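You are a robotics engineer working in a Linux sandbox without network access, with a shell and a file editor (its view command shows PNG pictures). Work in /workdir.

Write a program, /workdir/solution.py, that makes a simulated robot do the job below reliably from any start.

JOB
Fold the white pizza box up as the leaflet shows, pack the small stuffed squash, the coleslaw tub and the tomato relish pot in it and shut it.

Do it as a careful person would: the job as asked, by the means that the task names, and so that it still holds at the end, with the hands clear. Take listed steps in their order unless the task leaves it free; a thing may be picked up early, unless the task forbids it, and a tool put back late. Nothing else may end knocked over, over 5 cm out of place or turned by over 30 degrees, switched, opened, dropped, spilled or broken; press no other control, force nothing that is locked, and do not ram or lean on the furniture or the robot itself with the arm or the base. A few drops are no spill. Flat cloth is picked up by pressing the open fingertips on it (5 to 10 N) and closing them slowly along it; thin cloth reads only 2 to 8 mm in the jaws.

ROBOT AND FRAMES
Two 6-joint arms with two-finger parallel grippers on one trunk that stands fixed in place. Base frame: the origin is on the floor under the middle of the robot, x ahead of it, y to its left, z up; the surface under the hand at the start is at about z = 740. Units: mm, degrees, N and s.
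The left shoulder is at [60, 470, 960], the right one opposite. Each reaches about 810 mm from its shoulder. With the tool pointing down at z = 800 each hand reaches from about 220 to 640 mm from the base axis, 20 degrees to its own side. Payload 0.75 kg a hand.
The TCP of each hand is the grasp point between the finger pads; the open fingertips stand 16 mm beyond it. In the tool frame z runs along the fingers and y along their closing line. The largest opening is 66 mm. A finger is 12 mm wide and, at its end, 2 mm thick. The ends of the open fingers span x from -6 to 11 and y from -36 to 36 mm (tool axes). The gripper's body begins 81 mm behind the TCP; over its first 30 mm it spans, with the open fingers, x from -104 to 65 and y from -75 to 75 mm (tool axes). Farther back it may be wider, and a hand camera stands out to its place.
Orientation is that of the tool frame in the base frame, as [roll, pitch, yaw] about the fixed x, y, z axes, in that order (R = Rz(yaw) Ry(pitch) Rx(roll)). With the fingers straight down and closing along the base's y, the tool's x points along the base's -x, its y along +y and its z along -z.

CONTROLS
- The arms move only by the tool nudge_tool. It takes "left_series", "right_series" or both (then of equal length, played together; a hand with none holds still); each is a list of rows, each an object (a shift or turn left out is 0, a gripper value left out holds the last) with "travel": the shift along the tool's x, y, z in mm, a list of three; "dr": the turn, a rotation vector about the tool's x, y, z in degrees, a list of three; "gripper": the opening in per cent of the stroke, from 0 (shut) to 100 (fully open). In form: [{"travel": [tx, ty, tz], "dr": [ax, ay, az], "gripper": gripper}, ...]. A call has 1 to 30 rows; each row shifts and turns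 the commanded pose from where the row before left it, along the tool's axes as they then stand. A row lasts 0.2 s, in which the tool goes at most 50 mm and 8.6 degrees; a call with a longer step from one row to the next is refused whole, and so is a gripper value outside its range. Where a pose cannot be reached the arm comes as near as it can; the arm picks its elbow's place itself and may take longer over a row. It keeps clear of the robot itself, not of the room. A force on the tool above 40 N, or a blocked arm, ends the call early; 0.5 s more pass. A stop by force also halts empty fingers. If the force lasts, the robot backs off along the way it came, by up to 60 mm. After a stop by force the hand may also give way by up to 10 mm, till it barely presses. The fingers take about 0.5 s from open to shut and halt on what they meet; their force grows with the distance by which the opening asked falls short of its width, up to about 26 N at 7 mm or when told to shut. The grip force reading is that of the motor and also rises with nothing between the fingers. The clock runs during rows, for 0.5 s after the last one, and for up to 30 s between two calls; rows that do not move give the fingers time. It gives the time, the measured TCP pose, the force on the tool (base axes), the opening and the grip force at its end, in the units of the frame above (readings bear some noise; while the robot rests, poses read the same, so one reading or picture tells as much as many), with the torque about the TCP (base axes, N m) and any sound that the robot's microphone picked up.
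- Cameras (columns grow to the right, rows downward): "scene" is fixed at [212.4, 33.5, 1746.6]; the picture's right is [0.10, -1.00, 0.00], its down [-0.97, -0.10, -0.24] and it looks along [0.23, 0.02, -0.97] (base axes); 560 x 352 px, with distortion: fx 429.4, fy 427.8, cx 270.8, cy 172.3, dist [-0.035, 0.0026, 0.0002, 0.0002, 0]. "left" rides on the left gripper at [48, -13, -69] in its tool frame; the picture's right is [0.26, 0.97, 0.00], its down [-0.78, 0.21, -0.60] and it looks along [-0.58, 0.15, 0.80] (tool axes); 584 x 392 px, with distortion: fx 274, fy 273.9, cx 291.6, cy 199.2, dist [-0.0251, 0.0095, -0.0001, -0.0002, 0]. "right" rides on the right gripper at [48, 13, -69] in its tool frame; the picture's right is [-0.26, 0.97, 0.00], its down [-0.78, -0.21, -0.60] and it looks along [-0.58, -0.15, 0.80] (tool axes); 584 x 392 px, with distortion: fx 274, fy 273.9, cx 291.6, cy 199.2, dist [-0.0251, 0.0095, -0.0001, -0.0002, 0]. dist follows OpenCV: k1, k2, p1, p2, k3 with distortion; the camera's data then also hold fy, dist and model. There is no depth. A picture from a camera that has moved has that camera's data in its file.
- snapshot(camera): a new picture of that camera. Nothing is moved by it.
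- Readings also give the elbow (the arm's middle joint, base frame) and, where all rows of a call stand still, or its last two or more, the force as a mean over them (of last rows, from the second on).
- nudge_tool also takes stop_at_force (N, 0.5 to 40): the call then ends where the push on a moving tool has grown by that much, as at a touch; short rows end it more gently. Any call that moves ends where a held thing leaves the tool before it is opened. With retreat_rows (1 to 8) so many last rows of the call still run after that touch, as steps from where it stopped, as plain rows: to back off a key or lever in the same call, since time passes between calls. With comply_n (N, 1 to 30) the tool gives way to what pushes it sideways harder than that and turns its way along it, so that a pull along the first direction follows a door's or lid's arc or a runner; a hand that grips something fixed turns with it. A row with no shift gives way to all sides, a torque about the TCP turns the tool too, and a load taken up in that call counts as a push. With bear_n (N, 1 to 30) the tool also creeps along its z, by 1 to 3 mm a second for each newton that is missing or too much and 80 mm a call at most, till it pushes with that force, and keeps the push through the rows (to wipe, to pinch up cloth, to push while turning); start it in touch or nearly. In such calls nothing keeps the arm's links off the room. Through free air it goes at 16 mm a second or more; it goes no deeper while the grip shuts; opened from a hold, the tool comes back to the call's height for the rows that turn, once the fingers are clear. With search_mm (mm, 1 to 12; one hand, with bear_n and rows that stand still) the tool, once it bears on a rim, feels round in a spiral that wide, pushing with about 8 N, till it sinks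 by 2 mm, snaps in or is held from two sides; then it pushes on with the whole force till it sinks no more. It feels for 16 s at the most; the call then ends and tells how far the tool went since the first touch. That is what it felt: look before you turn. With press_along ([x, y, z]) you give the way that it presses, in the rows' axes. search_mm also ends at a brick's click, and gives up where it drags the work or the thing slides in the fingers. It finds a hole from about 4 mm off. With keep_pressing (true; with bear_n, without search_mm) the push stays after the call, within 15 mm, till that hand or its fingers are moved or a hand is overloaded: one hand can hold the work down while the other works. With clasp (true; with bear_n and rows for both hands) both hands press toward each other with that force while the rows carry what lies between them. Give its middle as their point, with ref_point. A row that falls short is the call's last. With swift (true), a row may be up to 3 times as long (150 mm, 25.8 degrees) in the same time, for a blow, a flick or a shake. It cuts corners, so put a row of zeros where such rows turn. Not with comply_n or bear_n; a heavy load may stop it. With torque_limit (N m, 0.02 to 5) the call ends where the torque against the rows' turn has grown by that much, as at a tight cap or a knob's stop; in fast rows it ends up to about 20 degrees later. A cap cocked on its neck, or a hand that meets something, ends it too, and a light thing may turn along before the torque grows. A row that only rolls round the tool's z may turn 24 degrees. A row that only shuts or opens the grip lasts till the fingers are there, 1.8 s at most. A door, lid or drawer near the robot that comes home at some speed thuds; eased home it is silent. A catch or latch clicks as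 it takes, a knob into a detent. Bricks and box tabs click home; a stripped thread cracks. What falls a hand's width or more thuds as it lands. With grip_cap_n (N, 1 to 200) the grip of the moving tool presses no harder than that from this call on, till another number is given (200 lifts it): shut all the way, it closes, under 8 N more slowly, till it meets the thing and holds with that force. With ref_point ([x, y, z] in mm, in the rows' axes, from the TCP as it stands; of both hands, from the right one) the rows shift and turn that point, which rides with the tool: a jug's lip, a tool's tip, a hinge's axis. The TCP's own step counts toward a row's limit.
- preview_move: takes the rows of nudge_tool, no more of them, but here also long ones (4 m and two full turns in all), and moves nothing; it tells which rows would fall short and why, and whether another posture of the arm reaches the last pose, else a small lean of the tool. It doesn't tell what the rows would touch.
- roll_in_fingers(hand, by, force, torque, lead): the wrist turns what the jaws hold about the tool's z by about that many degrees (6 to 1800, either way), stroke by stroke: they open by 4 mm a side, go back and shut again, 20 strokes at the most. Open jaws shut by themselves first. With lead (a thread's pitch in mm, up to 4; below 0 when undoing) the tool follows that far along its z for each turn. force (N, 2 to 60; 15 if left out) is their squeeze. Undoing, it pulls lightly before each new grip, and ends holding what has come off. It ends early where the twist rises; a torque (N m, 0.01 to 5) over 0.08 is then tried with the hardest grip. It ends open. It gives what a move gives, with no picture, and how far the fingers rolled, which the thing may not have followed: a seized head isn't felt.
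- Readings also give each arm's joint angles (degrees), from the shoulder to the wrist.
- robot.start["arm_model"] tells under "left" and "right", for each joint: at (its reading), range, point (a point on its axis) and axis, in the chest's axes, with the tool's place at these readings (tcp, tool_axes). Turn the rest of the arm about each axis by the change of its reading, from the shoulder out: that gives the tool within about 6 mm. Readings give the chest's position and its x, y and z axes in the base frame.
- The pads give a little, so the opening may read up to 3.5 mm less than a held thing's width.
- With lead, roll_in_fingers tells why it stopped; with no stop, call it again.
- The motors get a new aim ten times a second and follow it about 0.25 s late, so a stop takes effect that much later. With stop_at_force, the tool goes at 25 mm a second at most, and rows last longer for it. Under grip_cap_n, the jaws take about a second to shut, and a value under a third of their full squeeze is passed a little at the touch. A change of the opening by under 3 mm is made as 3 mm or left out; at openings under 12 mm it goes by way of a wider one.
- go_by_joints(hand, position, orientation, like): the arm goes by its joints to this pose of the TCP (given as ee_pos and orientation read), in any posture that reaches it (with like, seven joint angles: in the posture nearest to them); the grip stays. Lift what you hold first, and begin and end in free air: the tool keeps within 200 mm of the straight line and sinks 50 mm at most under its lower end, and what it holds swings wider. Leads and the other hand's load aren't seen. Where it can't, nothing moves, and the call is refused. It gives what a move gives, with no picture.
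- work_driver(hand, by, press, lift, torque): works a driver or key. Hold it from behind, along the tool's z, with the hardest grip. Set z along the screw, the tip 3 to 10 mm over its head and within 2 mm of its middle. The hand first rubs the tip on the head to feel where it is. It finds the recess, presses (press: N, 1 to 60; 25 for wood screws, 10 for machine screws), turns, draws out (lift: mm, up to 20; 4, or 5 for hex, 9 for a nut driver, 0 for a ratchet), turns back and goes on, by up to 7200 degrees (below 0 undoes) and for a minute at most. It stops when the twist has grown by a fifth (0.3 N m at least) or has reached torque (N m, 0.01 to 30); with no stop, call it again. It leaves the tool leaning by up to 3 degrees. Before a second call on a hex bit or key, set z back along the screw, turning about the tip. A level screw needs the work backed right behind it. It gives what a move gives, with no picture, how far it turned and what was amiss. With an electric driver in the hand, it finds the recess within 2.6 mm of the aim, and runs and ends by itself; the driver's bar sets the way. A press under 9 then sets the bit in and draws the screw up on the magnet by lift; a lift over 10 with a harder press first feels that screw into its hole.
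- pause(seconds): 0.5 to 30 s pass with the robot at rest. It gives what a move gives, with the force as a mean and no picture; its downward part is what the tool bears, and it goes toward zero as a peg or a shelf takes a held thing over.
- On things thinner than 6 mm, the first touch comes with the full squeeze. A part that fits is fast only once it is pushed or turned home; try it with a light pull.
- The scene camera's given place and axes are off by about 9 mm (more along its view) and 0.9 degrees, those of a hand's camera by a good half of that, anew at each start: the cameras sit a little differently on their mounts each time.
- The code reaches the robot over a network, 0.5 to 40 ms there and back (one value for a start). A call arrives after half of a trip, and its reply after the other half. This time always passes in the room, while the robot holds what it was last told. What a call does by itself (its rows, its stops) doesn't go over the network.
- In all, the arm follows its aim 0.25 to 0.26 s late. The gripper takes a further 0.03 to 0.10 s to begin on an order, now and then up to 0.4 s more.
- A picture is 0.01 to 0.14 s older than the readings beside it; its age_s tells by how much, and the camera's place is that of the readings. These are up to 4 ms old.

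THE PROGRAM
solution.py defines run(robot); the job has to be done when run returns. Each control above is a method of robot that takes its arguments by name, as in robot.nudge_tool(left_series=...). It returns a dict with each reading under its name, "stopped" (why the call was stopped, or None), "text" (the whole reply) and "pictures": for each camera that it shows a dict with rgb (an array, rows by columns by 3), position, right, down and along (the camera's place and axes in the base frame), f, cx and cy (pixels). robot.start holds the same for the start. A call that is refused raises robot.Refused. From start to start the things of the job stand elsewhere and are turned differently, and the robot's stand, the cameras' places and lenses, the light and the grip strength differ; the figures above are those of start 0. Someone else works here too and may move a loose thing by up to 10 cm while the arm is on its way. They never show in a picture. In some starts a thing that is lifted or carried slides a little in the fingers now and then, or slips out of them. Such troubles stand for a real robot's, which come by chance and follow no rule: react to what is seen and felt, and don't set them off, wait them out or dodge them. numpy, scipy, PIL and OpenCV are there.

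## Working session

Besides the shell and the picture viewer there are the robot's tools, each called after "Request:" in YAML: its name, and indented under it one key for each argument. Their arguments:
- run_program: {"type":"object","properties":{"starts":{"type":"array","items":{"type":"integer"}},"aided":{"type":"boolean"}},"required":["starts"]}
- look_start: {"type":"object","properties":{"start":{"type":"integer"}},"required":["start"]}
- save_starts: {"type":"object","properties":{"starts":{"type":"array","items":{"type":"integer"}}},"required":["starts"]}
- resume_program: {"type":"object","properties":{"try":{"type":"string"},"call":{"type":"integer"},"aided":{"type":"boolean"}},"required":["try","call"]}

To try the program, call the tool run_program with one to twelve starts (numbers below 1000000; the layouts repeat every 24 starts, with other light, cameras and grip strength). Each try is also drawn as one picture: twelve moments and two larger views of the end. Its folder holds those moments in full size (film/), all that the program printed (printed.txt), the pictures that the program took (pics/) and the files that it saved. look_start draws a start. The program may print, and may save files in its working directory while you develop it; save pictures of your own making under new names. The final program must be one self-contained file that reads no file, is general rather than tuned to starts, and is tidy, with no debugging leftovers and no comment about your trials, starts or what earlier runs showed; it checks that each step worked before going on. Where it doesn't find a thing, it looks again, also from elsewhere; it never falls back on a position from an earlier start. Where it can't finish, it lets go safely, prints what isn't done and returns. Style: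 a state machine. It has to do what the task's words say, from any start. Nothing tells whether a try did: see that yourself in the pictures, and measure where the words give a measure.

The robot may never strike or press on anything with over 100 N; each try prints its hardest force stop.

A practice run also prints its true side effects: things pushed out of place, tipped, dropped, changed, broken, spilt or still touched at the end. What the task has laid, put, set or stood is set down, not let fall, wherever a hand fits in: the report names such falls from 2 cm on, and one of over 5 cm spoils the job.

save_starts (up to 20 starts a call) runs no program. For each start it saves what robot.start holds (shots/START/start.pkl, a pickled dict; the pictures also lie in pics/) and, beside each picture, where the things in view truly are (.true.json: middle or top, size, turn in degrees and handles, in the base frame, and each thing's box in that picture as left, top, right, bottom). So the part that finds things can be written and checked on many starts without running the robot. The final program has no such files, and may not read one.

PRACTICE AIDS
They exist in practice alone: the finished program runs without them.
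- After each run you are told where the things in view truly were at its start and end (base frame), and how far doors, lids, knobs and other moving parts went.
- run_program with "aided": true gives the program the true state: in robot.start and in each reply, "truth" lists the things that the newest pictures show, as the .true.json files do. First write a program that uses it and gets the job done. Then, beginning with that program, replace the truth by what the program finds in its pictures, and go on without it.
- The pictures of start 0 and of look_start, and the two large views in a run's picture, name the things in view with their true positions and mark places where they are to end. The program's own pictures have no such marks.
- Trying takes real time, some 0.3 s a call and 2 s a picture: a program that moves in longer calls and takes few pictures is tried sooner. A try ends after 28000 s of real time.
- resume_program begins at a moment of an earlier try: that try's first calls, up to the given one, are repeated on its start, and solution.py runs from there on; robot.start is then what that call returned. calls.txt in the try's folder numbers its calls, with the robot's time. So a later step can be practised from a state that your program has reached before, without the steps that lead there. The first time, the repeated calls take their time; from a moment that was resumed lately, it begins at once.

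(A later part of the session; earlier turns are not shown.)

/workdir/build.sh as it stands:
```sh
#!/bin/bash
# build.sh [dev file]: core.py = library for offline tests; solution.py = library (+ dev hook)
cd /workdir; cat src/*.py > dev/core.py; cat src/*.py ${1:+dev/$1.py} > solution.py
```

```bash
cd /workdir; cat src/d_see.py; cat sum.py res.py dev/ed.py
```

```text
# ---------------------------------------------------------------- seeing the box

class View:
    """A picture freed of distortion, with its camera's place in the room."""

    DIRECTIONS = 16

    def __init__(self, picture, eye, axes, pivot):
        self.eye, self.axes, self.pivot = eye, axes, pivot
        self.focal, self.middle = vec(picture["f"], picture["fy"]), vec(picture["cx"], picture["cy"])
        lens = np.array([[picture["f"], 0, picture["cx"]], [0, picture["fy"], picture["cy"]], [0, 0, 1]])
        self.rgb = cv2.undistort(np.asarray(picture["rgb"], np.uint8), lens, vec(*picture["dist"]))
        self.size = vec(*self.rgb.shape[1::-1])
        smooth = cv2.GaussianBlur(self.rgb.astype("f4"), (0, 0), .8)
        red, green, blue = cv2.split(smooth * (200 / np.percentile(smooth.reshape(-1, 3)[::7], 97, axis=0)).astype("f4"))
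        self.green = (green - red) / (green + red + 20) / .08
        shade = -np.log(blue + 15) / .3
        self.channels = shade, self.green, np.maximum(self.green, -.3) + .6 * shade
        self.dark = np.maximum(red, green) < 66
        solid = cv2.morphologyEx(self.dark.astype("u1"), cv2.MORPH_OPEN, np.ones((8, 8), "u1"))
        self.hidden = cv2.dilate(solid, np.ones((9, 9), "u1")).astype("f4")
        self.hidden[:3] = self.hidden[-3:] = self.hidden[:, :3] = self.hidden[:, -3:] = 1
        self._votes = {}

    def pixels(self, points):
        seen = (points - self.eye) @ self.axes
        return seen[..., :2] / np.maximum(seen[..., 2:], 1) * self.focal + self.middle

    def rays(self, pixels):
        flat = (pixels - self.middle) / self.focal
        return unit(np.concatenate([flat, np.ones_like(flat[..., :1])], -1)) @ self.axes.T

    def on_level(self, pixels, height):
        rays = self.rays(pixels)
        return self.eye + rays * (height - self.eye[2]) / np.minimum(rays[..., 2:], -1e-3)

    def nudged(self, rise, tilt):
        """The same picture with the camera raised, and tilted about its pivot."""
        other, spin = copy.copy(self), turn([*tilt, 0])
        other.pivot = self.pivot + rise * Z
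        other.eye, other.axes = other.pivot + spin @ (self.eye - self.pivot), spin @ self.axes
        return other

    def carried(self, seen, known):
        """The same picture with the camera moved so that the box, as it was seen, lies where it is known to."""
        other = copy.copy(self)
        other.eye, other.pivot = known.at(*seen.local(self.eye)), known.at(*seen.local(self.pivot))
        other.axes = known.axes @ seen.axes.T @ self.axes
        return other

    @staticmethod
    def sample(image, pixels):
        pixels = pixels.astype("f4")
        return cv2.remap(image, pixels[..., 0], pixels[..., 1], cv2.INTER_LINEAR, borderMode=cv2.BORDER_REPLICATE)

    def votes(self, slack):
        """Half-size maps of how well an edge of each kind and direction, or a face, fits within some pixels."""
        if slack not in self._votes:
            disc = cv2.getStructuringElement(cv2.MORPH_ELLIPSE, (slack | 1, slack | 1))
            clear, maps = 1 - self.hidden[::2, ::2], []
            for channel in self.channels:
                dx, dy = (cv2.Sobel(cv2.pyrDown(channel), cv2.CV_32F, *d, scale=.25) for d in ((1, 0), (0, 1)))
                for angle in np.arange(self.DIRECTIONS) * 360 / self.DIRECTIONS:
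                    c, s = float(cosd(angle)), float(sind(angle))
                    step = np.clip(2.2 * (c * dx + s * dy - 1.4 * np.abs(c * dy - s * dx)) - .2, 0, 1) * clear
                    maps.append((cv2.blur(cv2.dilate(step, disc), (3, 3)) - .35) * clear)
            maps.append(-cv2.erode((self.green[::2, ::2] > .6) * clear, disc))
            self._votes[slack] = np.array(maps, "f4")
        return self._votes[slack]


class Edges:
    """The edges of the box that a view should show, each with the way its picture gets greener or darker."""

    def __init__(self, view, box):
        self.frames = origins, axes = box.frames()
        inward = np.array([panel.out for panel in PANELS]) * np.tan(np.radians(np.clip(box.angles, 0, 130) / 2))[:, None]
        flat = SHEET.points - CARD / 2 * inward[SHEET.valley]
        points = origins[SHEET.panel] + np.einsum("nij,nj->ni", axes[SHEET.panel], flat)
        pixels = view.pixels(points)
        index = np.flatnonzero(np.all((pixels > -40) & (pixels < view.size + 40), 1)
                               & ((points - view.eye) @ view.axes[:, 2] > 40))
        points, pixels = points[index], pixels[index]
        along = view.pixels(points + np.einsum("nij,nj->ni", axes[SHEET.panel[index]], SHEET.tangents[index])) - pixels
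        normals = unit(along[:, ::-1] * [1, -1] + 1e-9)
        distance = norm(points - view.eye)
        aside = normals * np.maximum(.7 * view.focal[0] / distance, .6)[:, None]
        reach, shade = SHEET.shades(self.frames, view.eye, view.rays(np.concatenate([pixels + aside, pixels - aside])))
        reach, shade = reach.reshape(2, -1), shade.reshape(2, -1)
        rim = reach.max(0) > 1e8
        step = np.where(rim, np.sign(reach[0] - reach[1]), shade[0] - shade[1])
        slot = index >= SHEET.first_slot
        step[slot] = -1
        keep = (np.abs(reach.min(0) - distance) < 5) & (np.abs(step) > .15) & ~(slot & rim)
        bright = np.where(step > 0, shade[1], shade[0]) < .1
        self.points, self.panel, self.channel = points[keep], SHEET.panel[index][keep], (rim * (1 + bright))[keep]
        self.normals = (normals * np.sign(step)[:, None])[keep]
        self.weights = (np.minimum(norm(along), 1) * np.where(rim, 1, np.minimum(.8 * np.abs(step), .6)))[keep]

    def measure(self, view, window):
        """How far each edge lies from its place along its normal, how clear it is, and whether it is in sight."""
        pixels = view.pixels(self.points)
        steps = np.arange(-window - 2, window + 2.1, .5)
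        line = pixels[:, None] + steps[:, None] * self.normals[:, None]
        along = self.normals[:, None, ::-1] * [1.5, -1.5]
        profile = np.choose(self.channel[:, None], [sum(view.sample(channel, line + k * along) for k in (-1, 0, 1)) / 3
                                                    for channel in view.channels])
        clear = view.sample(view.hidden, line)[:, 3:-3] < .5
        rise, steps = (profile[:, 6:] - profile[:, :-6]) * clear, steps[3:-3]
        before, peak, after = rise[:, :-2], rise[:, 1:-1], rise[:, 2:]
        worth = (peak >= before) * (peak > after) * (before != 0) * (after != 0) * np.clip(2.5 * peak - .3, 0, 1)
        each, best = np.arange(len(pixels)), np.argmax(worth * np.exp(-(steps[1:-1] / window) ** 2), 1)
        a, b, c = before[each, best], peak[each, best], after[each, best]
        offsets = steps[1:-1][best] + .25 * np.clip((a - c) / np.minimum(a - 2 * b + c, -1e-6), -1, 1)
        return offsets, worth[each, best], clear[:, len(steps) // 2]

    def slopes(self, view, pivot):
        """Pixels along the normals for each mm or degree of the box's place, the camera's error and the creases."""
        seen = (self.points - view.eye) @ view.axes
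        scaled = self.normals * view.focal / seen[:, 2:]
        pull = np.column_stack([scaled, -(scaled * seen[:, :2]).sum(1) / seen[:, 2]]) @ view.axes.T
        origins, axes = self.frames
        creases = origins + np.einsum("kij,kj->ki", axes, [panel.crease for panel in PANELS])
        hinges = np.einsum("kij,kj->ki", axes, np.cross([panel.out for panel in PANELS], Z))
        bends = (np.cross(self.points[:, None] - creases, pull[:, None]) * hinges).sum(2) * CARRIED[self.panel]
        turns = np.column_stack([np.cross(self.points - pivot, pull)[:, 2],
                                 -np.cross(self.points - view.pivot, pull)[:, :2], bends])
        return np.column_stack([pull * [1, 1, -1], np.radians(turns)])


class Fit(NamedTuple):
    """The box and the corrected view that explain a picture."""
    box: Box
    view: View
    score: float
    share: float  # of the edges in sight, those that were found
    blur: float  # how unsure the box's place is under the view's pivot
    found: np.ndarray  # for each panel, the found and the missed edges
    missed: np.ndarray

    def good(self):
        return self.share > .62 and self.score > 12


def refine(view, expected, start, doubt, windows=(7, 5, 3, 2.5, 2)):
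    """Draw the box onto the edges near it. doubt: of its place and yaw, and of the camera's height and tilt."""
    place, yaw, rise, tilt = doubt
    spread = np.concatenate([[place, place, rise, yaw, tilt, tilt], expected.doubts])
    pivot = vec(*view.pivot[:2], TABLE)
    change = np.concatenate([(start.at(*expected.local(pivot)) - pivot)[:2], [0, start.yaw - expected.yaw, 0, 0],
                             start.angles - expected.angles])

    def state():
        box = expected.moved(change[:2], change[3], pivot)._replace(angles=expected.angles + change[6:])
        return box, view.nudged(change[2], change[4:6])

    for window in windows:
        box, seen = state()
        edges = Edges(seen, box)
        if len(edges.points) < 5:
            return Fit(box, seen, -np.inf, 0, np.inf, *np.zeros((2, len(PANELS))))
        offsets, worth, in_sight = edges.measure(seen, window)
        slopes, step = edges.slopes(seen, pivot + vec(*change[:2], 0)), np.zeros(len(change))
        for scale in (.7 * window, .45 * window, .3 * window):
            weights = edges.weights * worth / (1 + ((offsets - slopes @ step) / scale) ** 2) ** 2 / .8 ** 2
            normal = slopes.T @ (slopes * weights[:, None]) + np.diag(spread ** -2.)
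            step = np.linalg.solve(normal, slopes.T @ (weights * offsets) - change / spread ** 2)
        change = change + step
    box, seen = state()
    left = np.sqrt(np.diag(np.linalg.inv(normal)))
    hits = worth / (1 + ((offsets - slopes @ step) / 1.3) ** 4)
    found, missed = (np.bincount(edges.panel, edges.weights * in_sight * w, len(PANELS)) for w in (hits, 1 - hits))
    score = found.sum() - .5 * missed.sum() - np.log1p((change / spread) ** 2 / 2).sum()
    return Fit(box._replace(doubts=left[6:]), seen, score, found.sum() / (found.sum() + missed.sum() + 1),
               norm(left[:2]), found, missed)


def search(view, box, reach, spin, pitch):
    """The best place for a box of this shape within some mm and degrees, tried pitch mm apart, and its score."""
    edges = Edges(view, box)
    spots = edges.frames[0][SHEET.spot_panel] + np.einsum("nij,nj->ni", edges.frames[1][SHEET.spot_panel], SHEET.spots)
    if len(edges.points) < 5:
        return -np.inf, box
    pivot = np.average(edges.points, 0, edges.weights)
    votes = view.votes(int(np.clip(pitch * view.focal[0] / norm(pivot - view.eye) * .8, 2, 15)))
    heading = np.round(atand(*edges.normals.T[::-1]) * View.DIRECTIONS / 360).astype(int) % View.DIRECTIONS
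    layers = np.concatenate([heading + View.DIRECTIONS * edges.channel, np.full(len(spots), len(votes) - 1)])
    weights = np.concatenate([edges.weights, np.ones(len(spots))]).astype("f4")
    points = np.concatenate([edges.points, spots])
    steps = pitch * np.arange(-int(reach / pitch), int(reach / pitch) + 1)
    shifts = np.array([(x, y, 0) for x in steps for y in steps if np.hypot(x, y) <= reach + pitch / 2])
    moves, results = (shifts @ view.axes).astype("f4")[:, None], []
    for angle in pitch / 2 * np.arange(-int(2 * spin / pitch), int(2 * spin / pitch) + 1):
        seen = ((pivot + (points - pivot) @ about(2, angle).T - view.eye) @ view.axes).astype("f4")
        depth = np.maximum(seen[:, 2] + moves[..., 2], 1)
        column, row = (np.clip((seen[:, k] + moves[..., k]) / depth * float(view.focal[k] / 2) + float(view.middle[k] / 2 + .5),
                               0, votes.shape[2 - k] - 1).astype("i4") for k in (0, 1))
        scores = votes[layers, row, column] @ weights
        results.append((scores.max(), box.moved(shifts[scores.argmax()], angle, pivot)))
    return max(results, key=lambda result: result[0])


def locate(view, expected, doubt):
    """Find the box in a view: a search over its place and its least known creases, then a fine fit."""
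    place, yaw = doubt[:2]
    unsure = [panel for panel in np.argsort(-expected.doubts) if expected.doubts[panel] > 3]

    def bendings(box, panel, pitch):
        reach = int(2.2 * expected.doubts[panel] / pitch)
        angles = expected.angles[panel] + pitch * np.arange(-reach, reach + 1)
        return [box.bent(panel, angle, expected.doubts[panel]) for angle in angles if angle > min(expected.angles[panel], 0) - pitch]

    def ranked(results):
        return [box for _, box in sorted(results, key=lambda result: -result[0])]

    pitch = float(np.clip(place / 2.5, 3, 10))
    shapes = bendings(expected, unsure[0], 10) if unsure else [expected]
    turns = 12 * np.arange(-int(yaw / 6), int(yaw / 6) + 1)
    starts = ranked(search(view, shape.moved(NOWHERE, angle), 2.5 * place, min(2.5 * yaw, 7 if len(turns) > 1 else 15), pitch)
                    for shape in shapes for angle in turns)
    fits = []
    for box in starts[:3]:
        if pitch > 5:
            box = search(view, box, pitch, pitch / 2, 3)[1]
        for panel in sorted(unsure):
            box = ranked(search(view, shape, 0, 0, 4) for shape in bendings(box, panel, 5))[0]
        fits.append(refine(view, expected, box, doubt))
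    return max(fits, key=lambda fit: fit.score)


def camera_mount(side, picture):
    """Where a hand's camera sits in the tool frame, from the outlines of the open fingers against the card."""
    eye, axes = nominal_mount(side)
    view, marks = View(picture, eye, axes, NOWHERE), []
    for s in (-1, 1):
        inner, outer, end = vec(-1.8, s * 33, 14.6), vec(8, s * 35.1, 14.6), vec(8, s * 33, 14.6)
        for corner, run, out in ((inner, vec(-.365, s * .101, -1), -X), (outer, vec(.201, s * .434, -1), X)):
            marks += [(corner + t * run, run, out) for t in np.linspace(3, 35, 9)]
        marks += [(inner + t * (end - inner), X, Z) for t in np.linspace(.2, .7, 5)]
    points, runs, outs = np.swapaxes(marks, 0, 1)
    bright = cv2.GaussianBlur(view.rgb[..., 1].astype("f4"), (0, 0), .7)

    def project(error):
        view.eye, view.axes = eye + error[:3], axes @ turn(error[3:])
        return view.pixels(points)

    error = np.zeros(6)
    for window, scale in ((45, 10), (30, 5), (15, 3), (8, 1.5), (4, .5), (3, .3)):
        pixels = project(error)
        normals = unit((view.pixels(points + .1 * runs) - pixels)[:, ::-1] * [1, -1])
        normals *= np.sign(((view.pixels(points + .1 * outs) - pixels) * normals).sum(1))[:, None]
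        steps = np.arange(-window - 2, window + 2.1, .25)
        profile = view.sample(bright, pixels[:, None] + steps[:, None] * normals[:, None])
        rise = (profile[:, 12:-4] - profile[:, 4:-12]) * (profile[:, :-16] < .55 * profile[:, 16:])
        found, clear = pixels + steps[8:-8][rise.argmax(1)][:, None] * normals, rise.max(1) > 15
        error = least_squares(lambda e: np.concatenate([((project(e) - found) * normals).sum(1) * clear, e[:3] * .1, e[3:] * 2]),
                              error, loss="cauchy", f_scale=scale).x
    agreed = np.mean(clear & (norm(project(error) - found) < 1.2))
    return agreed, (view.eye, view.axes)
# sum.py RUN [starts]: one short line for each state visit
import sys,glob,re
for d in sorted(glob.glob('runs/%s_start*'%sys.argv[1]),key=lambda d:int(d.split('start')[1])):
    if sys.argv[2:] and d.split('start')[1] not in sys.argv[2:]: continue
    o=[]; last=None; cur=None
    for l in open(d+'/out.txt'):
        if l.startswith('=='):
            n,c=l.split()[1],l.split()[3]
            o.append(('\n  %s '%n.upper() if n!=last else '')+'|'+c); last=n
        elif l.startswith(' STEP'):
            m=re.search(r"STEP (\w+) (.*) margin (\S+)",l); c=re.search(r"'crease': '(\w+)'",l); cur=c and c[1]; o.append((cur or m[1][:3])+('!'+m[3] if int(m[3])<25 else ''))
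        elif l.startswith(' CARRY'): m=re.search(r'CARRY (\w).*-> \[(\S+?)\.\d (\S+?)\.\d\] (\S+)',l); o.append('>%s%s,%s,%s'%m.groups())
        elif l.startswith('  LOOK'):
            if 'FAILED' in l: o.append('?')
            else:
                m=re.search(r'err \[(\S+) (\S+)\] (\S+)',l)
                if m and 'scene' not in l and (max(abs(float(m[1])),abs(float(m[2])))>9 or abs(float(m[3]))>3): o.append('ERR(%s,%s,%s)'%m.groups())
                for n,a,t in re.findall(r'(\w+) (-?\d+)\((-?\d+)\)~',l):
                    if n==cur or abs(int(a)-int(t))>9: o.append(('%s=%s'%(n,t) if n!=cur else t) +('' if abs(int(a)-int(t))<5 else '[est %s]'%a)) if not o[-1].endswith(']') or n==cur else 0
        elif l.startswith('  STOP'): o.append('S'+(re.search(r'at (\d+) N',l)[1] if ' N ' in l else 'h'))
        elif l.startswith('PRINT'): o.append('"'+l.split(':')[-1].strip()[:40]+'"')
        elif l.startswith('   heard'): o.append('<'+l[10:].strip()[:24]+'>')
        elif l.startswith(('END','Trace')): o.append('\n  '+l.strip())
    print(d.split('start')[1],' '.join(o).replace(' |','|'))
# res.py RUN_DIR CALL [stop_state]: solution.py that resumes the state saved at that call
import sys,pickle,zlib,base64,subprocess,glob
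d=glob.glob('runs/%s*'%sys.argv[1])[0]; S=[s for s in pickle.load(open(d+'/states.pkl','rb')) if s[0]==int(sys.argv[2])]
subprocess.run(['./build.sh','hook'])
open('solution.py','a').write('RESUME=%r\n'%base64.b64encode(zlib.compress(pickle.dumps((S[-1],pickle.load(open(d+'/room.pkl','rb'))))))+('D.stop=%r\n'%sys.argv[3] if len(sys.argv)>3 else '')); print(d,S[-1][:2])
def sub(f,a,b):
    f='/workdir/src/'+f+'.py' if '/' not in f else f
    s=open(f).read(); assert s.count(a)==1,(f,a,s.count(a)); open(f,'w').write(s.replace(a,b))
```

```bash
cd /workdir; python3 sum.py 089
```

```text
0 
  SURVEY|0 
  RAISE_SIDES|16 >D396,-170,-5 fs 13|39 fs Sh 28|54 fs 66|70 fs 86|86 >S420,-170,-20 ns 15|110 ns 29|125 ns 68|141 ns 86|157 
  TURN_EARS|157 Orb S40|166 Orb|177 Orb S40|185 Orb|196 Orb S40|206 
  CREASE_ROLL|206 >S396,-190,20 wt 5|229 wt 5 8|245 wt 8 9|260 wt 9 10[est 15] 10[est 16]|277 wt 10[est 15] 10[est 15] 12[est 22] 12[est 22]|294 wt 12[est 22] 12[est 21] Sh 11[est 25]|309 wt 11[est 25] 11[est 24] 17[est 40] 17[est 40]|326 wt 17[est 40] 17[est 39] 36[est 75] 36[est 75]|344 
  RAISE_FRONT|344 fw wt=36[est 75] ? 11 wt=36[est 73]|358 fw wt=36[est 73] 22[est 15]|373 fw ns=73[est 85] 22[est 17] ? ns=75[est 85] 42 wt=29[est 59]|393 
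  LOCK_FRONT|393 Loc nfe=72[est 61] S42 S51 S51 S50 S53 S48 ? ? ? nfe=76[est 89]|423 
  SQUARE_EARS|423 Sec nfe=76[est 89]|434 Sec nfe=76[est 89]|444 
  BEND_FLAPS|444 >S492,10,-20 ? nfe=76[est 89] ? ffe=71[est 89] fwg ffe=71[est 89] 19|473 fwg ffe=71[est 89] 43|488 nw ffe=71[est 89] 19|504 nw ffe=71[est 89] 36|520 nw ffe=71[est 89] 53|536 fl ffe=71[est 89] 16|552 fl ffe=71[est 89] 57|566 fl ffe=71[est 89] 103|583 
  END call 583 t 901 cpu 52 ns=85 fs=74 nfe=80 ffe=71 nbe=92 fbe=91 fw=38 wt=36 iw=50 nw=53 fwg=43 fl=103
9 
  SURVEY|0 
  RAISE_SIDES|16 ns 18|30 ns 38|43 ns Sh 69[est 62]|58 ns 87|72 >S372,-210,-10 fs 15|94 fs 32|107 fs 70|123 fs 88|139 
  TURN_EARS|139 Orb|148 Orb|158 >S444,-210,-30 Orb|176 Orb|188 
  CREASE_ROLL|188 >S396,-250,0 wt 6|211 wt 6 9|225 wt 9 12|241 wt 12 19 19|257 wt 24|272 wt 24 31|287 wt 31 73 73|306 
  RAISE_FRONT|306 fw 15|321 fw Sh ns=76[est 87] 30|336 fw ns=76[est 87] 45|355 
  LOCK_FRONT|355 Loc Sh <click, click>|381 
  SQUARE_EARS|381 Sec|392 Sec|402 
  BEND_FLAPS|402 fl 21|417 fl Sh 64|433 fl 103|447 >S324,-450,20 nw 21[est 14] 21|473 nw 47|487 fwg 20|502 fwg ? 41|516 
  END call 516 t 804 cpu 42 ns=90 fs=90 nfe=90 ffe=90 nbe=100 fbe=96 fw=90 wt=82 iw=97 nw=46 fwg=41 fl=103
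12 
  SURVEY|0 
  RAISE_SIDES|16 fs 15|31 fs Sh 30|45 fs 72|61 fs 88|77 >S456,-250,-30 ns 14|101 ns 29|116 ns 72|130 ns 86|144 
  TURN_EARS|144 Orb S40|154 Orb|164 Orb|175 >S420,-310,-10 Orb|192 
  CREASE_ROLL|192 wt 5|207 wt 5 6|222 wt 6 8|237 wt 8 10[est 19] 10[est 19]|254 wt 10[est 18] 10[est 18] Sh 12[est 28]|269 wt 12[est 28] 12[est 26] 13[est 76] 13[est 79]|287 
  RAISE_FRONT|287 fw wt=13[est 76] ? 9 wt=13[est 74]|303 fw wt=13[est 74] ? ns=71[est 85] 22 wt=13[est 79]|317 fw ns=71[est 85] ? ns=73[est 85] 40[est 30]|336 fw ns=73[est 85] 40[est 30] 39[est 30] Sh nfe=74[est 62] 45[est 36]|355 
  LOCK_FRONT|355 Loc ns=76[est 90] ? ? ? ? ? "the box is not to be seen"|386 
  SQUARE_EARS|386 Sec nfe=64[est 89] "the box was not where it had been"|389 Sec nfe=64[est 89]|398 Sec nfe=62[est 89]|407 
  BEND_FLAPS|407 fl nfe=62[est 89] 19|422 fl nfe=62[est 89] 62|437 fl nfe=62[est 89] 103|451 >S552,-450,-90 ? nfe=62[est 89] ? ? nfe=63[est 88] fwg nfe=63[est 88] 4[est 11] 4[est 11]|484 fwg nfe=63[est 88] 4[est 11] 5[est 16]|499 fwg nfe=63[est 88] 5[est 15] 5[est 13] S49 nfe=63[est 88] 12[est 20]|512 fwg nfe=63[est 88] 12[est 18] 10[est 15] S47 nfe=63[est 88] 8[est 19]|525 fwg nfe=63[est 88] 8[est 18] ? nfe=63[est 88] 7[est 18]|541 fwg nfe=63[est 88] 7[est 16] 7[est 13] S44 nfe=63[est 88] 8[est 19]|554 fwg nfe=63[est 88] 8[est 17] 8[est 15] S48 nfe=63[est 88] 8[est 19]|567 fwg nfe=63[est 88] 8[est 17] 8[est 15] S44 nfe=63[est 88] 7[est 19]|578 fwg nfe=63[est 88] 7[est 18] 7[est 16] S47 nfe=63[est 88] 10[est 19]|591 fwg nfe=63[est 88] 10[est 18] 10[est 16] 34|606 fwg nfe=63[est 88] ? nfe=63[est 88] 50|623 nw nfe=70[est 88] 1 nfe=71[est 88] 1|641 nw nfe=71[est 88] 3|657 nw nfe=72[est 88] 3 nfe=72[est 88] 13|673 nw nfe=72[est 88] S46 nfe=72[est 88] 8 "the job got no further than 'bend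 flaps'" 
  END call 685 t 1040 cpu 116 ns=71 fs=84 nfe=72 ffe=82 nbe=91 fbe=92 fw=49 wt=12 iw=64 nw=8 fwg=50 fl=103
18 
  SURVEY|0 
  RAISE_SIDES|16 ns 13|31 ns 33|44 ns 70|60 ns 86|74 >S468,-270,-40 fs 17|96 fs S40 20|110 fs 34|125 fs 72|140 fs 87|155 
  TURN_EARS|155 Orb|166 Orb|177 Orb|186 Orb|195 
  CREASE_ROLL|195 >S444,-370,-20 wt 6 6|220 wt 10|235 wt 10 15 15|252 wt Sh 18|267 wt 18 24|281 wt 24 72[est 77] 72|300 
  RAISE_FRONT|300 fw 15|314 fw ns=76[est 86] 18|334 fw ns=76[est 86] ? ns=75[est 86] 23|353 fw ns=75[est 86] ? ns=74[est 86] 28|372 fw ns=74[est 86] ? Sh 43|389 
  LOCK_FRONT|389 Loc ns=78[est 89] Sh <click, click>|414 
  SQUARE_EARS|414 Sec|423 Sec|432 
  BEND_FLAPS|432 fwg ? 20|446 fwg 20 45|460 fl 21|474 fl 40|490 fl 73|505 fl 103|521 >S420,-430,20 nw 19[est 12] 19|549 nw 19 ? 33|565 nw 33 54|581 
  END call 581 t 967 cpu 52 ns=89 fs=90 nfe=90 ffe=90 nbe=97 fbe=97 fw=90 wt=82 iw=97 nw=54 fwg=45 fl=103
22 
  SURVEY|0 
  RAISE_SIDES|16 fs!21 17|31 fs 30|46 fs 41|62 >D312,-310,-0 S40 fs!22 74|84 fs!22 88|98 >D396,-250,-1 S40 S40 >D396,-390,-1 S40 S40 >D396,-250,-1 S40 ns!4 "a move fell short"|128 "there is no room to work at the box"|129 "there is no room to work at the box"|130 "there is no room to work at the box"|131 "there is no room to work at the box"|131 "there is no room to work at the box"|131 "there is no room to work at the box" "the job got no further than 'raise sides" 
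  END call 131 t 194 cpu 15 fs=87
```

```bash
cd /workdir/dev; wc p7.py p8.py p9.py; cat p9.py
```

```text
   65   213  4697 p7.py
   57   210  4131 p8.py
  113   389  8522 p9.py
  235   812 17350 total
def turnbox(b,to,yaw,P=(101.5,40)):
    C,B=box(b); y0=np.degrees(np.arctan2(B[1,0],B[0,0])); T=np.array([*to,740.])
    fing=pick(b,[lambda f,t=t:rz(t)@frame(-Z,[f,0,0]) for t in(y0,yaw)],C+B@[*P,30])
    def W(u,z,w,g=None):
        Q=rz(y0+(yaw-y0)*u); return at(C+(T-C)*u+Q@[*P,z],Q@frame(Q.T@unit(Q@[0,0,-1]+np.array([.1,.1,0])*(1+max(0,z-30)/70)),[fing,0,0]),w,0,g=g)
    p,R=b.R.goal; b.go(right=[(np.r_[p[:2],985],None)],free=True)
    travel(b,W(0,230,40),zmin=985); b.go(right=[W(0,28,40)],free=True); b.go(right=[W(0,28,3,0)]*3,grip_cap_n=200)
    b.go(right=[W(u,29,3,0) for u in np.linspace(0,1,13)[1:]],step=25,tag='slid'); b.go(right=[W(1,29,40)]*2+[W(1,230,40)],free=True)
def clasp(b,r=125,sw=26,out=23,lam=25,drift=25,N=18,end=77):
    C,B=box(b); a0,l0=angle(b,'back wall'),angle(b,'lid'); w0={1:angle(b,'left lid wing'),-1:angle(b,'right lid wing')}; T0=a0+l0
    def W(sx,T,w=None,N=0,gap=0,up=0):
        u=np.clip((T-T0)/(135-T0),0,1); al=a0+(90-a0)*u
        w=w0[sx]+(92-w0[sx])*np.clip((T-T0)/(116-T0),0,1)
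        d=np.array([0,-cosd(T),sind(T)]); n=np.array([0,sind(T),cosd(T)])
        P=np.array([sx*(97.3+sw*cosd(w)+1.4*sind(w)+4.9+gap),-86.6-49*cosd(al)+drift*u,1.4+49*sind(al)+up])+r*d+(sw*sind(w)-1.4*cosd(w))*n
        z=-np.array([sx*sind(out),-cosd(out)*sind(lam),cosd(out)*cosd(lam)]); x=unit(np.array([sx,0,0])-z*(z@[sx,0,0]))
        return at(C+B@P,B@np.column_stack([x,np.cross(z,x),z]),0,0,B@[-sx*N,0,0])
    H={'right':1,'left':-1}
    for h,sx in H.items(): travel(b,W(sx,T0,gap=45,up=70),h,zmin=970)
    b.go(**{h:[W(sx,T0,gap=40),W(sx,T0,gap=10)] for h,sx in H.items()},free=True,tag='pre'); b.snap('scene')
    def run(Ts): b.go(**{h:[W(sx,T,N=np.interp(T,[T0,116,124],[0,14,N])) for T in Ts] for h,sx in H.items()},tag='T%d'%Ts[-1])
    run(np.linspace(T0,100,6)); run([104,108,112,116]); run([120,124]); b.snap('scene'); b.snap('left'); b.snap('right')
    run([128,132,136]); run([140,145,150]); run([155,160,164,90+end]); b.snap('scene')
    b.go(**{h:[W(sx,90+end,N=0),W(sx,90+end,gap=12,up=3),W(sx,90+end,gap=25,up=70)] for h,sx in H.items()},tag='off'); b.pause(3)
def press(b):
    C,B=box(b); p,R=b.L.goal; b.go(left=[(p+[-30,120,60],None)],free=True)
    R=b.R.goal[1]; P=C+B@[0,50,51.8]
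    b.go(right=[at(P+Z*110,R)],free=True); b.go(right=[at(P+Z*50,R),at(P+Z*25,R),at(P,R),at(P,R,F=-Z*10)],step=10,tag='press'); b.pause(8)
    b.go(right=[at(P,R),at(P+Z*90,R)],tag='up'); b.pause(10)
def clasp(b,r=105,drift=20,N=18):
    C,B=box(b); a0,l0=angle(b,'back wall'),angle(b,'lid'); w0={1:angle(b,'left lid wing'),-1:angle(b,'right lid wing')}; T0=a0+l0
    def lid(T,r,s):
        u=np.clip((T-T0)/(135-T0),0,1); al=a0+(90-a0)*u
        return np.array([0,-86.6-49*cosd(al)+drift*u,1.4+49*sind(al)])+r*np.array([0,-cosd(T),sind(T)])+s*np.array([0,sind(T),cosd(T)])
    def tool(sx,T,out):
        lam=np.interp(T,[T0,150,175],[32,8,0]); z=-np.array([sx*sind(out),-cosd(out)*sind(lam),cosd(out)*cosd(lam)])
        return frame(z,[-1,0,0])
    def W(sx,T,k,N=0,gap=0,up=0):
        w=w0[sx]+(93-w0[sx])*k
        P=lid(T,r,40*sind(w)+12)+[sx*(97.3+40*cosd(w)+1.4*sind(w)+1.1+gap),0,up]
        return at(C+B@P,B@tool(sx,T,26.5),0,0,B@[-sx*N,0,0])
    h=(52+1.4)/(-tool(1,150,26.5)[:,2]@[0,-sind(150),-cosd(150)]); rq=r+h*(-tool(1,150,26.5)[:,2]@[0,-cosd(150),sind(150)]); print('h',h,rq)
    def Q(sx,T,out,N,gap=0,up=0):
        R=tool(sx,T,out); P=lid(T,rq,-1.4)+[sx*(98.7+gap),0,up]
        return at(C+B@(P+R[:,2]*h-R[:,1]*sx*(2.08+.434*h)),B@R,0,0,B@[-sx*N,0,0])
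    H={'right':1,'left':-1}
    for hd,sx in H.items(): travel(b,W(sx,T0,0,gap=45,up=70),hd,zmin=970)
    b.go(**{hd:[W(sx,T0,0,gap=40),W(sx,T0,0,gap=10)] for hd,sx in H.items()},free=True,tag='pre'); b.snap('left'); b.snap('right')
    def run(f,pts,tag): b.go(**{hd:[f(sx,*p) for p in pts] for hd,sx in H.items()},tag=tag)
    run(W,[(T0,0,0),(T0,.2,3),(T0,.4,5),(T0+2,.6,7)],'A1')
    run(W,[(T,k,n) for T,k,n in zip(np.linspace(T0,105,6)[1:],np.linspace(.65,.85,5),np.linspace(7.5,9,5))],'A2')
    run(W,[(109,.95,11),(113,1,14),(117,1,N),(120,1,N)],'A3'); b.snap('left'); b.snap('right')
    run(W,[(T,1,N) for T in(125,130,135)],'B1'); run(W,[(T,1,N) for T in(140,145,150)],'B2'); b.snap('left')
    run(Q,[(T,o,N-4) for T,o in((150,21),(151,15),(153,9))],'C')
    run(Q,[(T,9,N-4) for T in(158,163,168,173)],'D'); b.snap('left')
    run(Q,[(173,9,7),(173,9,0),(173,9,0,15,0),(173,12,0,25,70)],'off'); b.pause(3)
def press(b):
    C,B=box(b); p,R=b.L.goal; b.go(left=[(p+[-30,120,60],None)],free=True)
    R=b.R.goal[1]; R=frame(unit([.3,.2,-1]),R[:,1]); P=C+B@[20,40,51.8]
    b.go(right=[at(P+Z*80,R)],free=True); b.go(right=[at(P+Z*50,R),at(P+Z*25,R),at(P,R),at(P,R,F=-Z*10)],step=10,tag='press'); b.pause(8)
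    b.go(right=[at(P,R),at(P+Z*70,R)],tag='up'); b.pause(10)
def thing(b,n): return [t for t in b.last['truth'] if t['name']==n][0]
def pack(b,name,XY,tilt,hgt,cap=5.5):
    t=thing(b,name); C,B=box(b); P=np.array([*t['centre'][:2],750+hgt-6.]); Q=C+B@[*XY,3+hgt-6]; S=np.array([60,470,0.])
    d0,d1=(P-S)*[1,1,0],(Q-S)*[1,1,0]
    d0=rz(40 if tilt>25 else 0)@d0
    if 'squash' in name:
        u=rz(t['yaw'])@[0,1,0]; d0=u*np.sign(u@d0); d1=-B[:,1]
    R0,R1=lean(d0,tilt),lean(d1,tilt); print(name,t)
    travel(b,at(P+Z*60,R0,66),'left',zmin=880); b.go(left=[(P+Z*32,R0)],free=True,tag='over'); b.snap('left')
    b.go(left=[(P,R0)],step=15,tag='down'); b.go(left=[at(P+R0@tipv(0,0),R0,66,0,g=0)]*8,grip_cap_n=cap,tag='grip')
    G=lambda p,R:at(p+R@tipv(0,0),R,66,0,g=0)
    b.go(left=[G(P+Z*80,R0),G(Q+Z*85,R1)],tag='carry',free=True); b.go(left=[G(Q+Z*8,R1),G(Q,R1)],step=15,tag='set'); b.snap('left')
    b.go(left=[(Q,R1,66)]*3+[(Q+Z*85,R1)],tag='up',free=True); print([ (t['name'],t['centre'],t.get('tilt')) for t in b.last['truth'] if t['name']==name])
def clasp2(b,r=105,lead=5,lam0=36):
    C,B=box(b); a0,l0=angle(b,'back wall'),angle(b,'lid'); w0={1:angle(b,'left lid wing'),-1:angle(b,'right lid wing')}; T0=a0+l0
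    def lid(T,r,s):
        u=np.clip((T-T0)/(135-T0),0,1); al=a0+(90-a0)*u
        return np.array([0,-86.6-49*cosd(al)+15*u,1.4+49*sind(al)])+r*np.array([0,-cosd(T),sind(T)])+s*np.array([0,sind(T),cosd(T)])
    def tool(sx,T,out):
        lam=np.interp(T,[T0,110,150,175],[lam0,28,8,0]); z=-np.array([sx*sind(out),-cosd(out)*sind(lam),cosd(out)*cosd(lam)])
        return frame(z,[-1,0,0])
    def W(sx,T,k,N=0,gap=0,up=0):
        w=w0[sx]+(93-w0[sx])*k
        P=lid(T,r,40*sind(w)+lead)+[sx*(97.3+40*cosd(w)+1.4*sind(w)+1.1+gap),0,up]
        return at(C+B@P,B@tool(sx,T,26.5),0,0,B@[-sx*N,0,0])
    H={'right':1,'left':-1}
    for hd,sx in H.items(): travel(b,W(sx,T0,0,gap=45,up=70),hd,zmin=970)
    b.go(**{hd:[W(sx,T0,0,gap=40),W(sx,T0,0,gap=10)] for hd,sx in H.items()},free=True,tag='pre')
    def run(f,pts,tag):
        b.go(**{hd:[f(sx,*p) for p in pts] for hd,sx in H.items()})
        c,Q=box(b); a,l=angle(b,'back wall'),angle(b,'lid'); T=a+l; o=[]
        for hd in H:
            p=Q.T@(b.arms[hd].tip()-c)-[0,-86.6-49*cosd(a),1.4+49*sind(a)]; o+=[hd[0],np.array([p[0],p@[0,-cosd(T),sind(T)],p@[0,sind(T),cosd(T)]]),'e',B.T@(b.arms[hd].pose()[0]-b.arms[hd].goal[0]),'F',B.T@b.arms[hd].F]
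        print(tag,np.array(pts[-1],float),*o,'w %.0f %.0f bw %.0f l %.0f'%(angle(b,'left lid wing'),angle(b,'right lid wing'),a,l),B.T@(c-C))
    run(W,[(T0,k,n) for k,n in((0,0),(.15,0),(.3,1),(.45,2),(.6,3),(.7,4))],'A1')
    run(W,[(T,.7,5) for T in np.linspace(T0,110,6)[1:]],'A2')
    for p in((114,.8,6),(118,.9,7),(122,1,8),(127,1,8),(132,1,8),(137,1,8),(142,1,8),(147,1,8)): run(W,[p],'B')
    b.snap('left'); b.snap('right')
    z=tool(1,147,26.5)[:,2]; h=(40+lead+1.4)/(z@[0,sind(147),cosd(147)]); rq=r-h*(z@[0,-cosd(147),sind(147)]); print('h',h,rq)
    def Q(sx,T,out,N,gap=0,up=0):
        R=tool(sx,T,out); P=lid(T,rq,-1.4)+[sx*(98.7+gap),0,up]
        return at(C+B@(P+R[:,2]*h-R[:,1]*sx*(2.08+.434*h)),B@R,0,0,B@[-sx*N,0,0])
    for p in((147,21,8),(148,15,8),(149,9,8),(154,9,8),(159,9,8),(164,9,8),(169,9,8),(173,9,8)): run(Q,[p],'C')
    b.snap('left'); b.snap('right')
    run(Q,[(173,9,4),(173,9,0),(173,9,0,15,0),(173,12,0,25,70)],'off'); b.pause(3)
def angle(b,n):
    T={t['name'][16:]:t for t in b.last['truth']}
    if n in T: return T[n]['now']
    if n=='back wall' and 'lid' in T:
        C,B=box(b); p=B.T@(np.array(T['lid']['centre'])-C); l=T['lid']['now']; a=np.arange(-5,100,.25)
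        return a[np.argmin(np.hypot(-86.6-49*cosd(a)-81.5*cosd(a+l)-p[1],1.4+49*sind(a)+81.5*sind(a+l)-p[2]))]
    return np.nan
```

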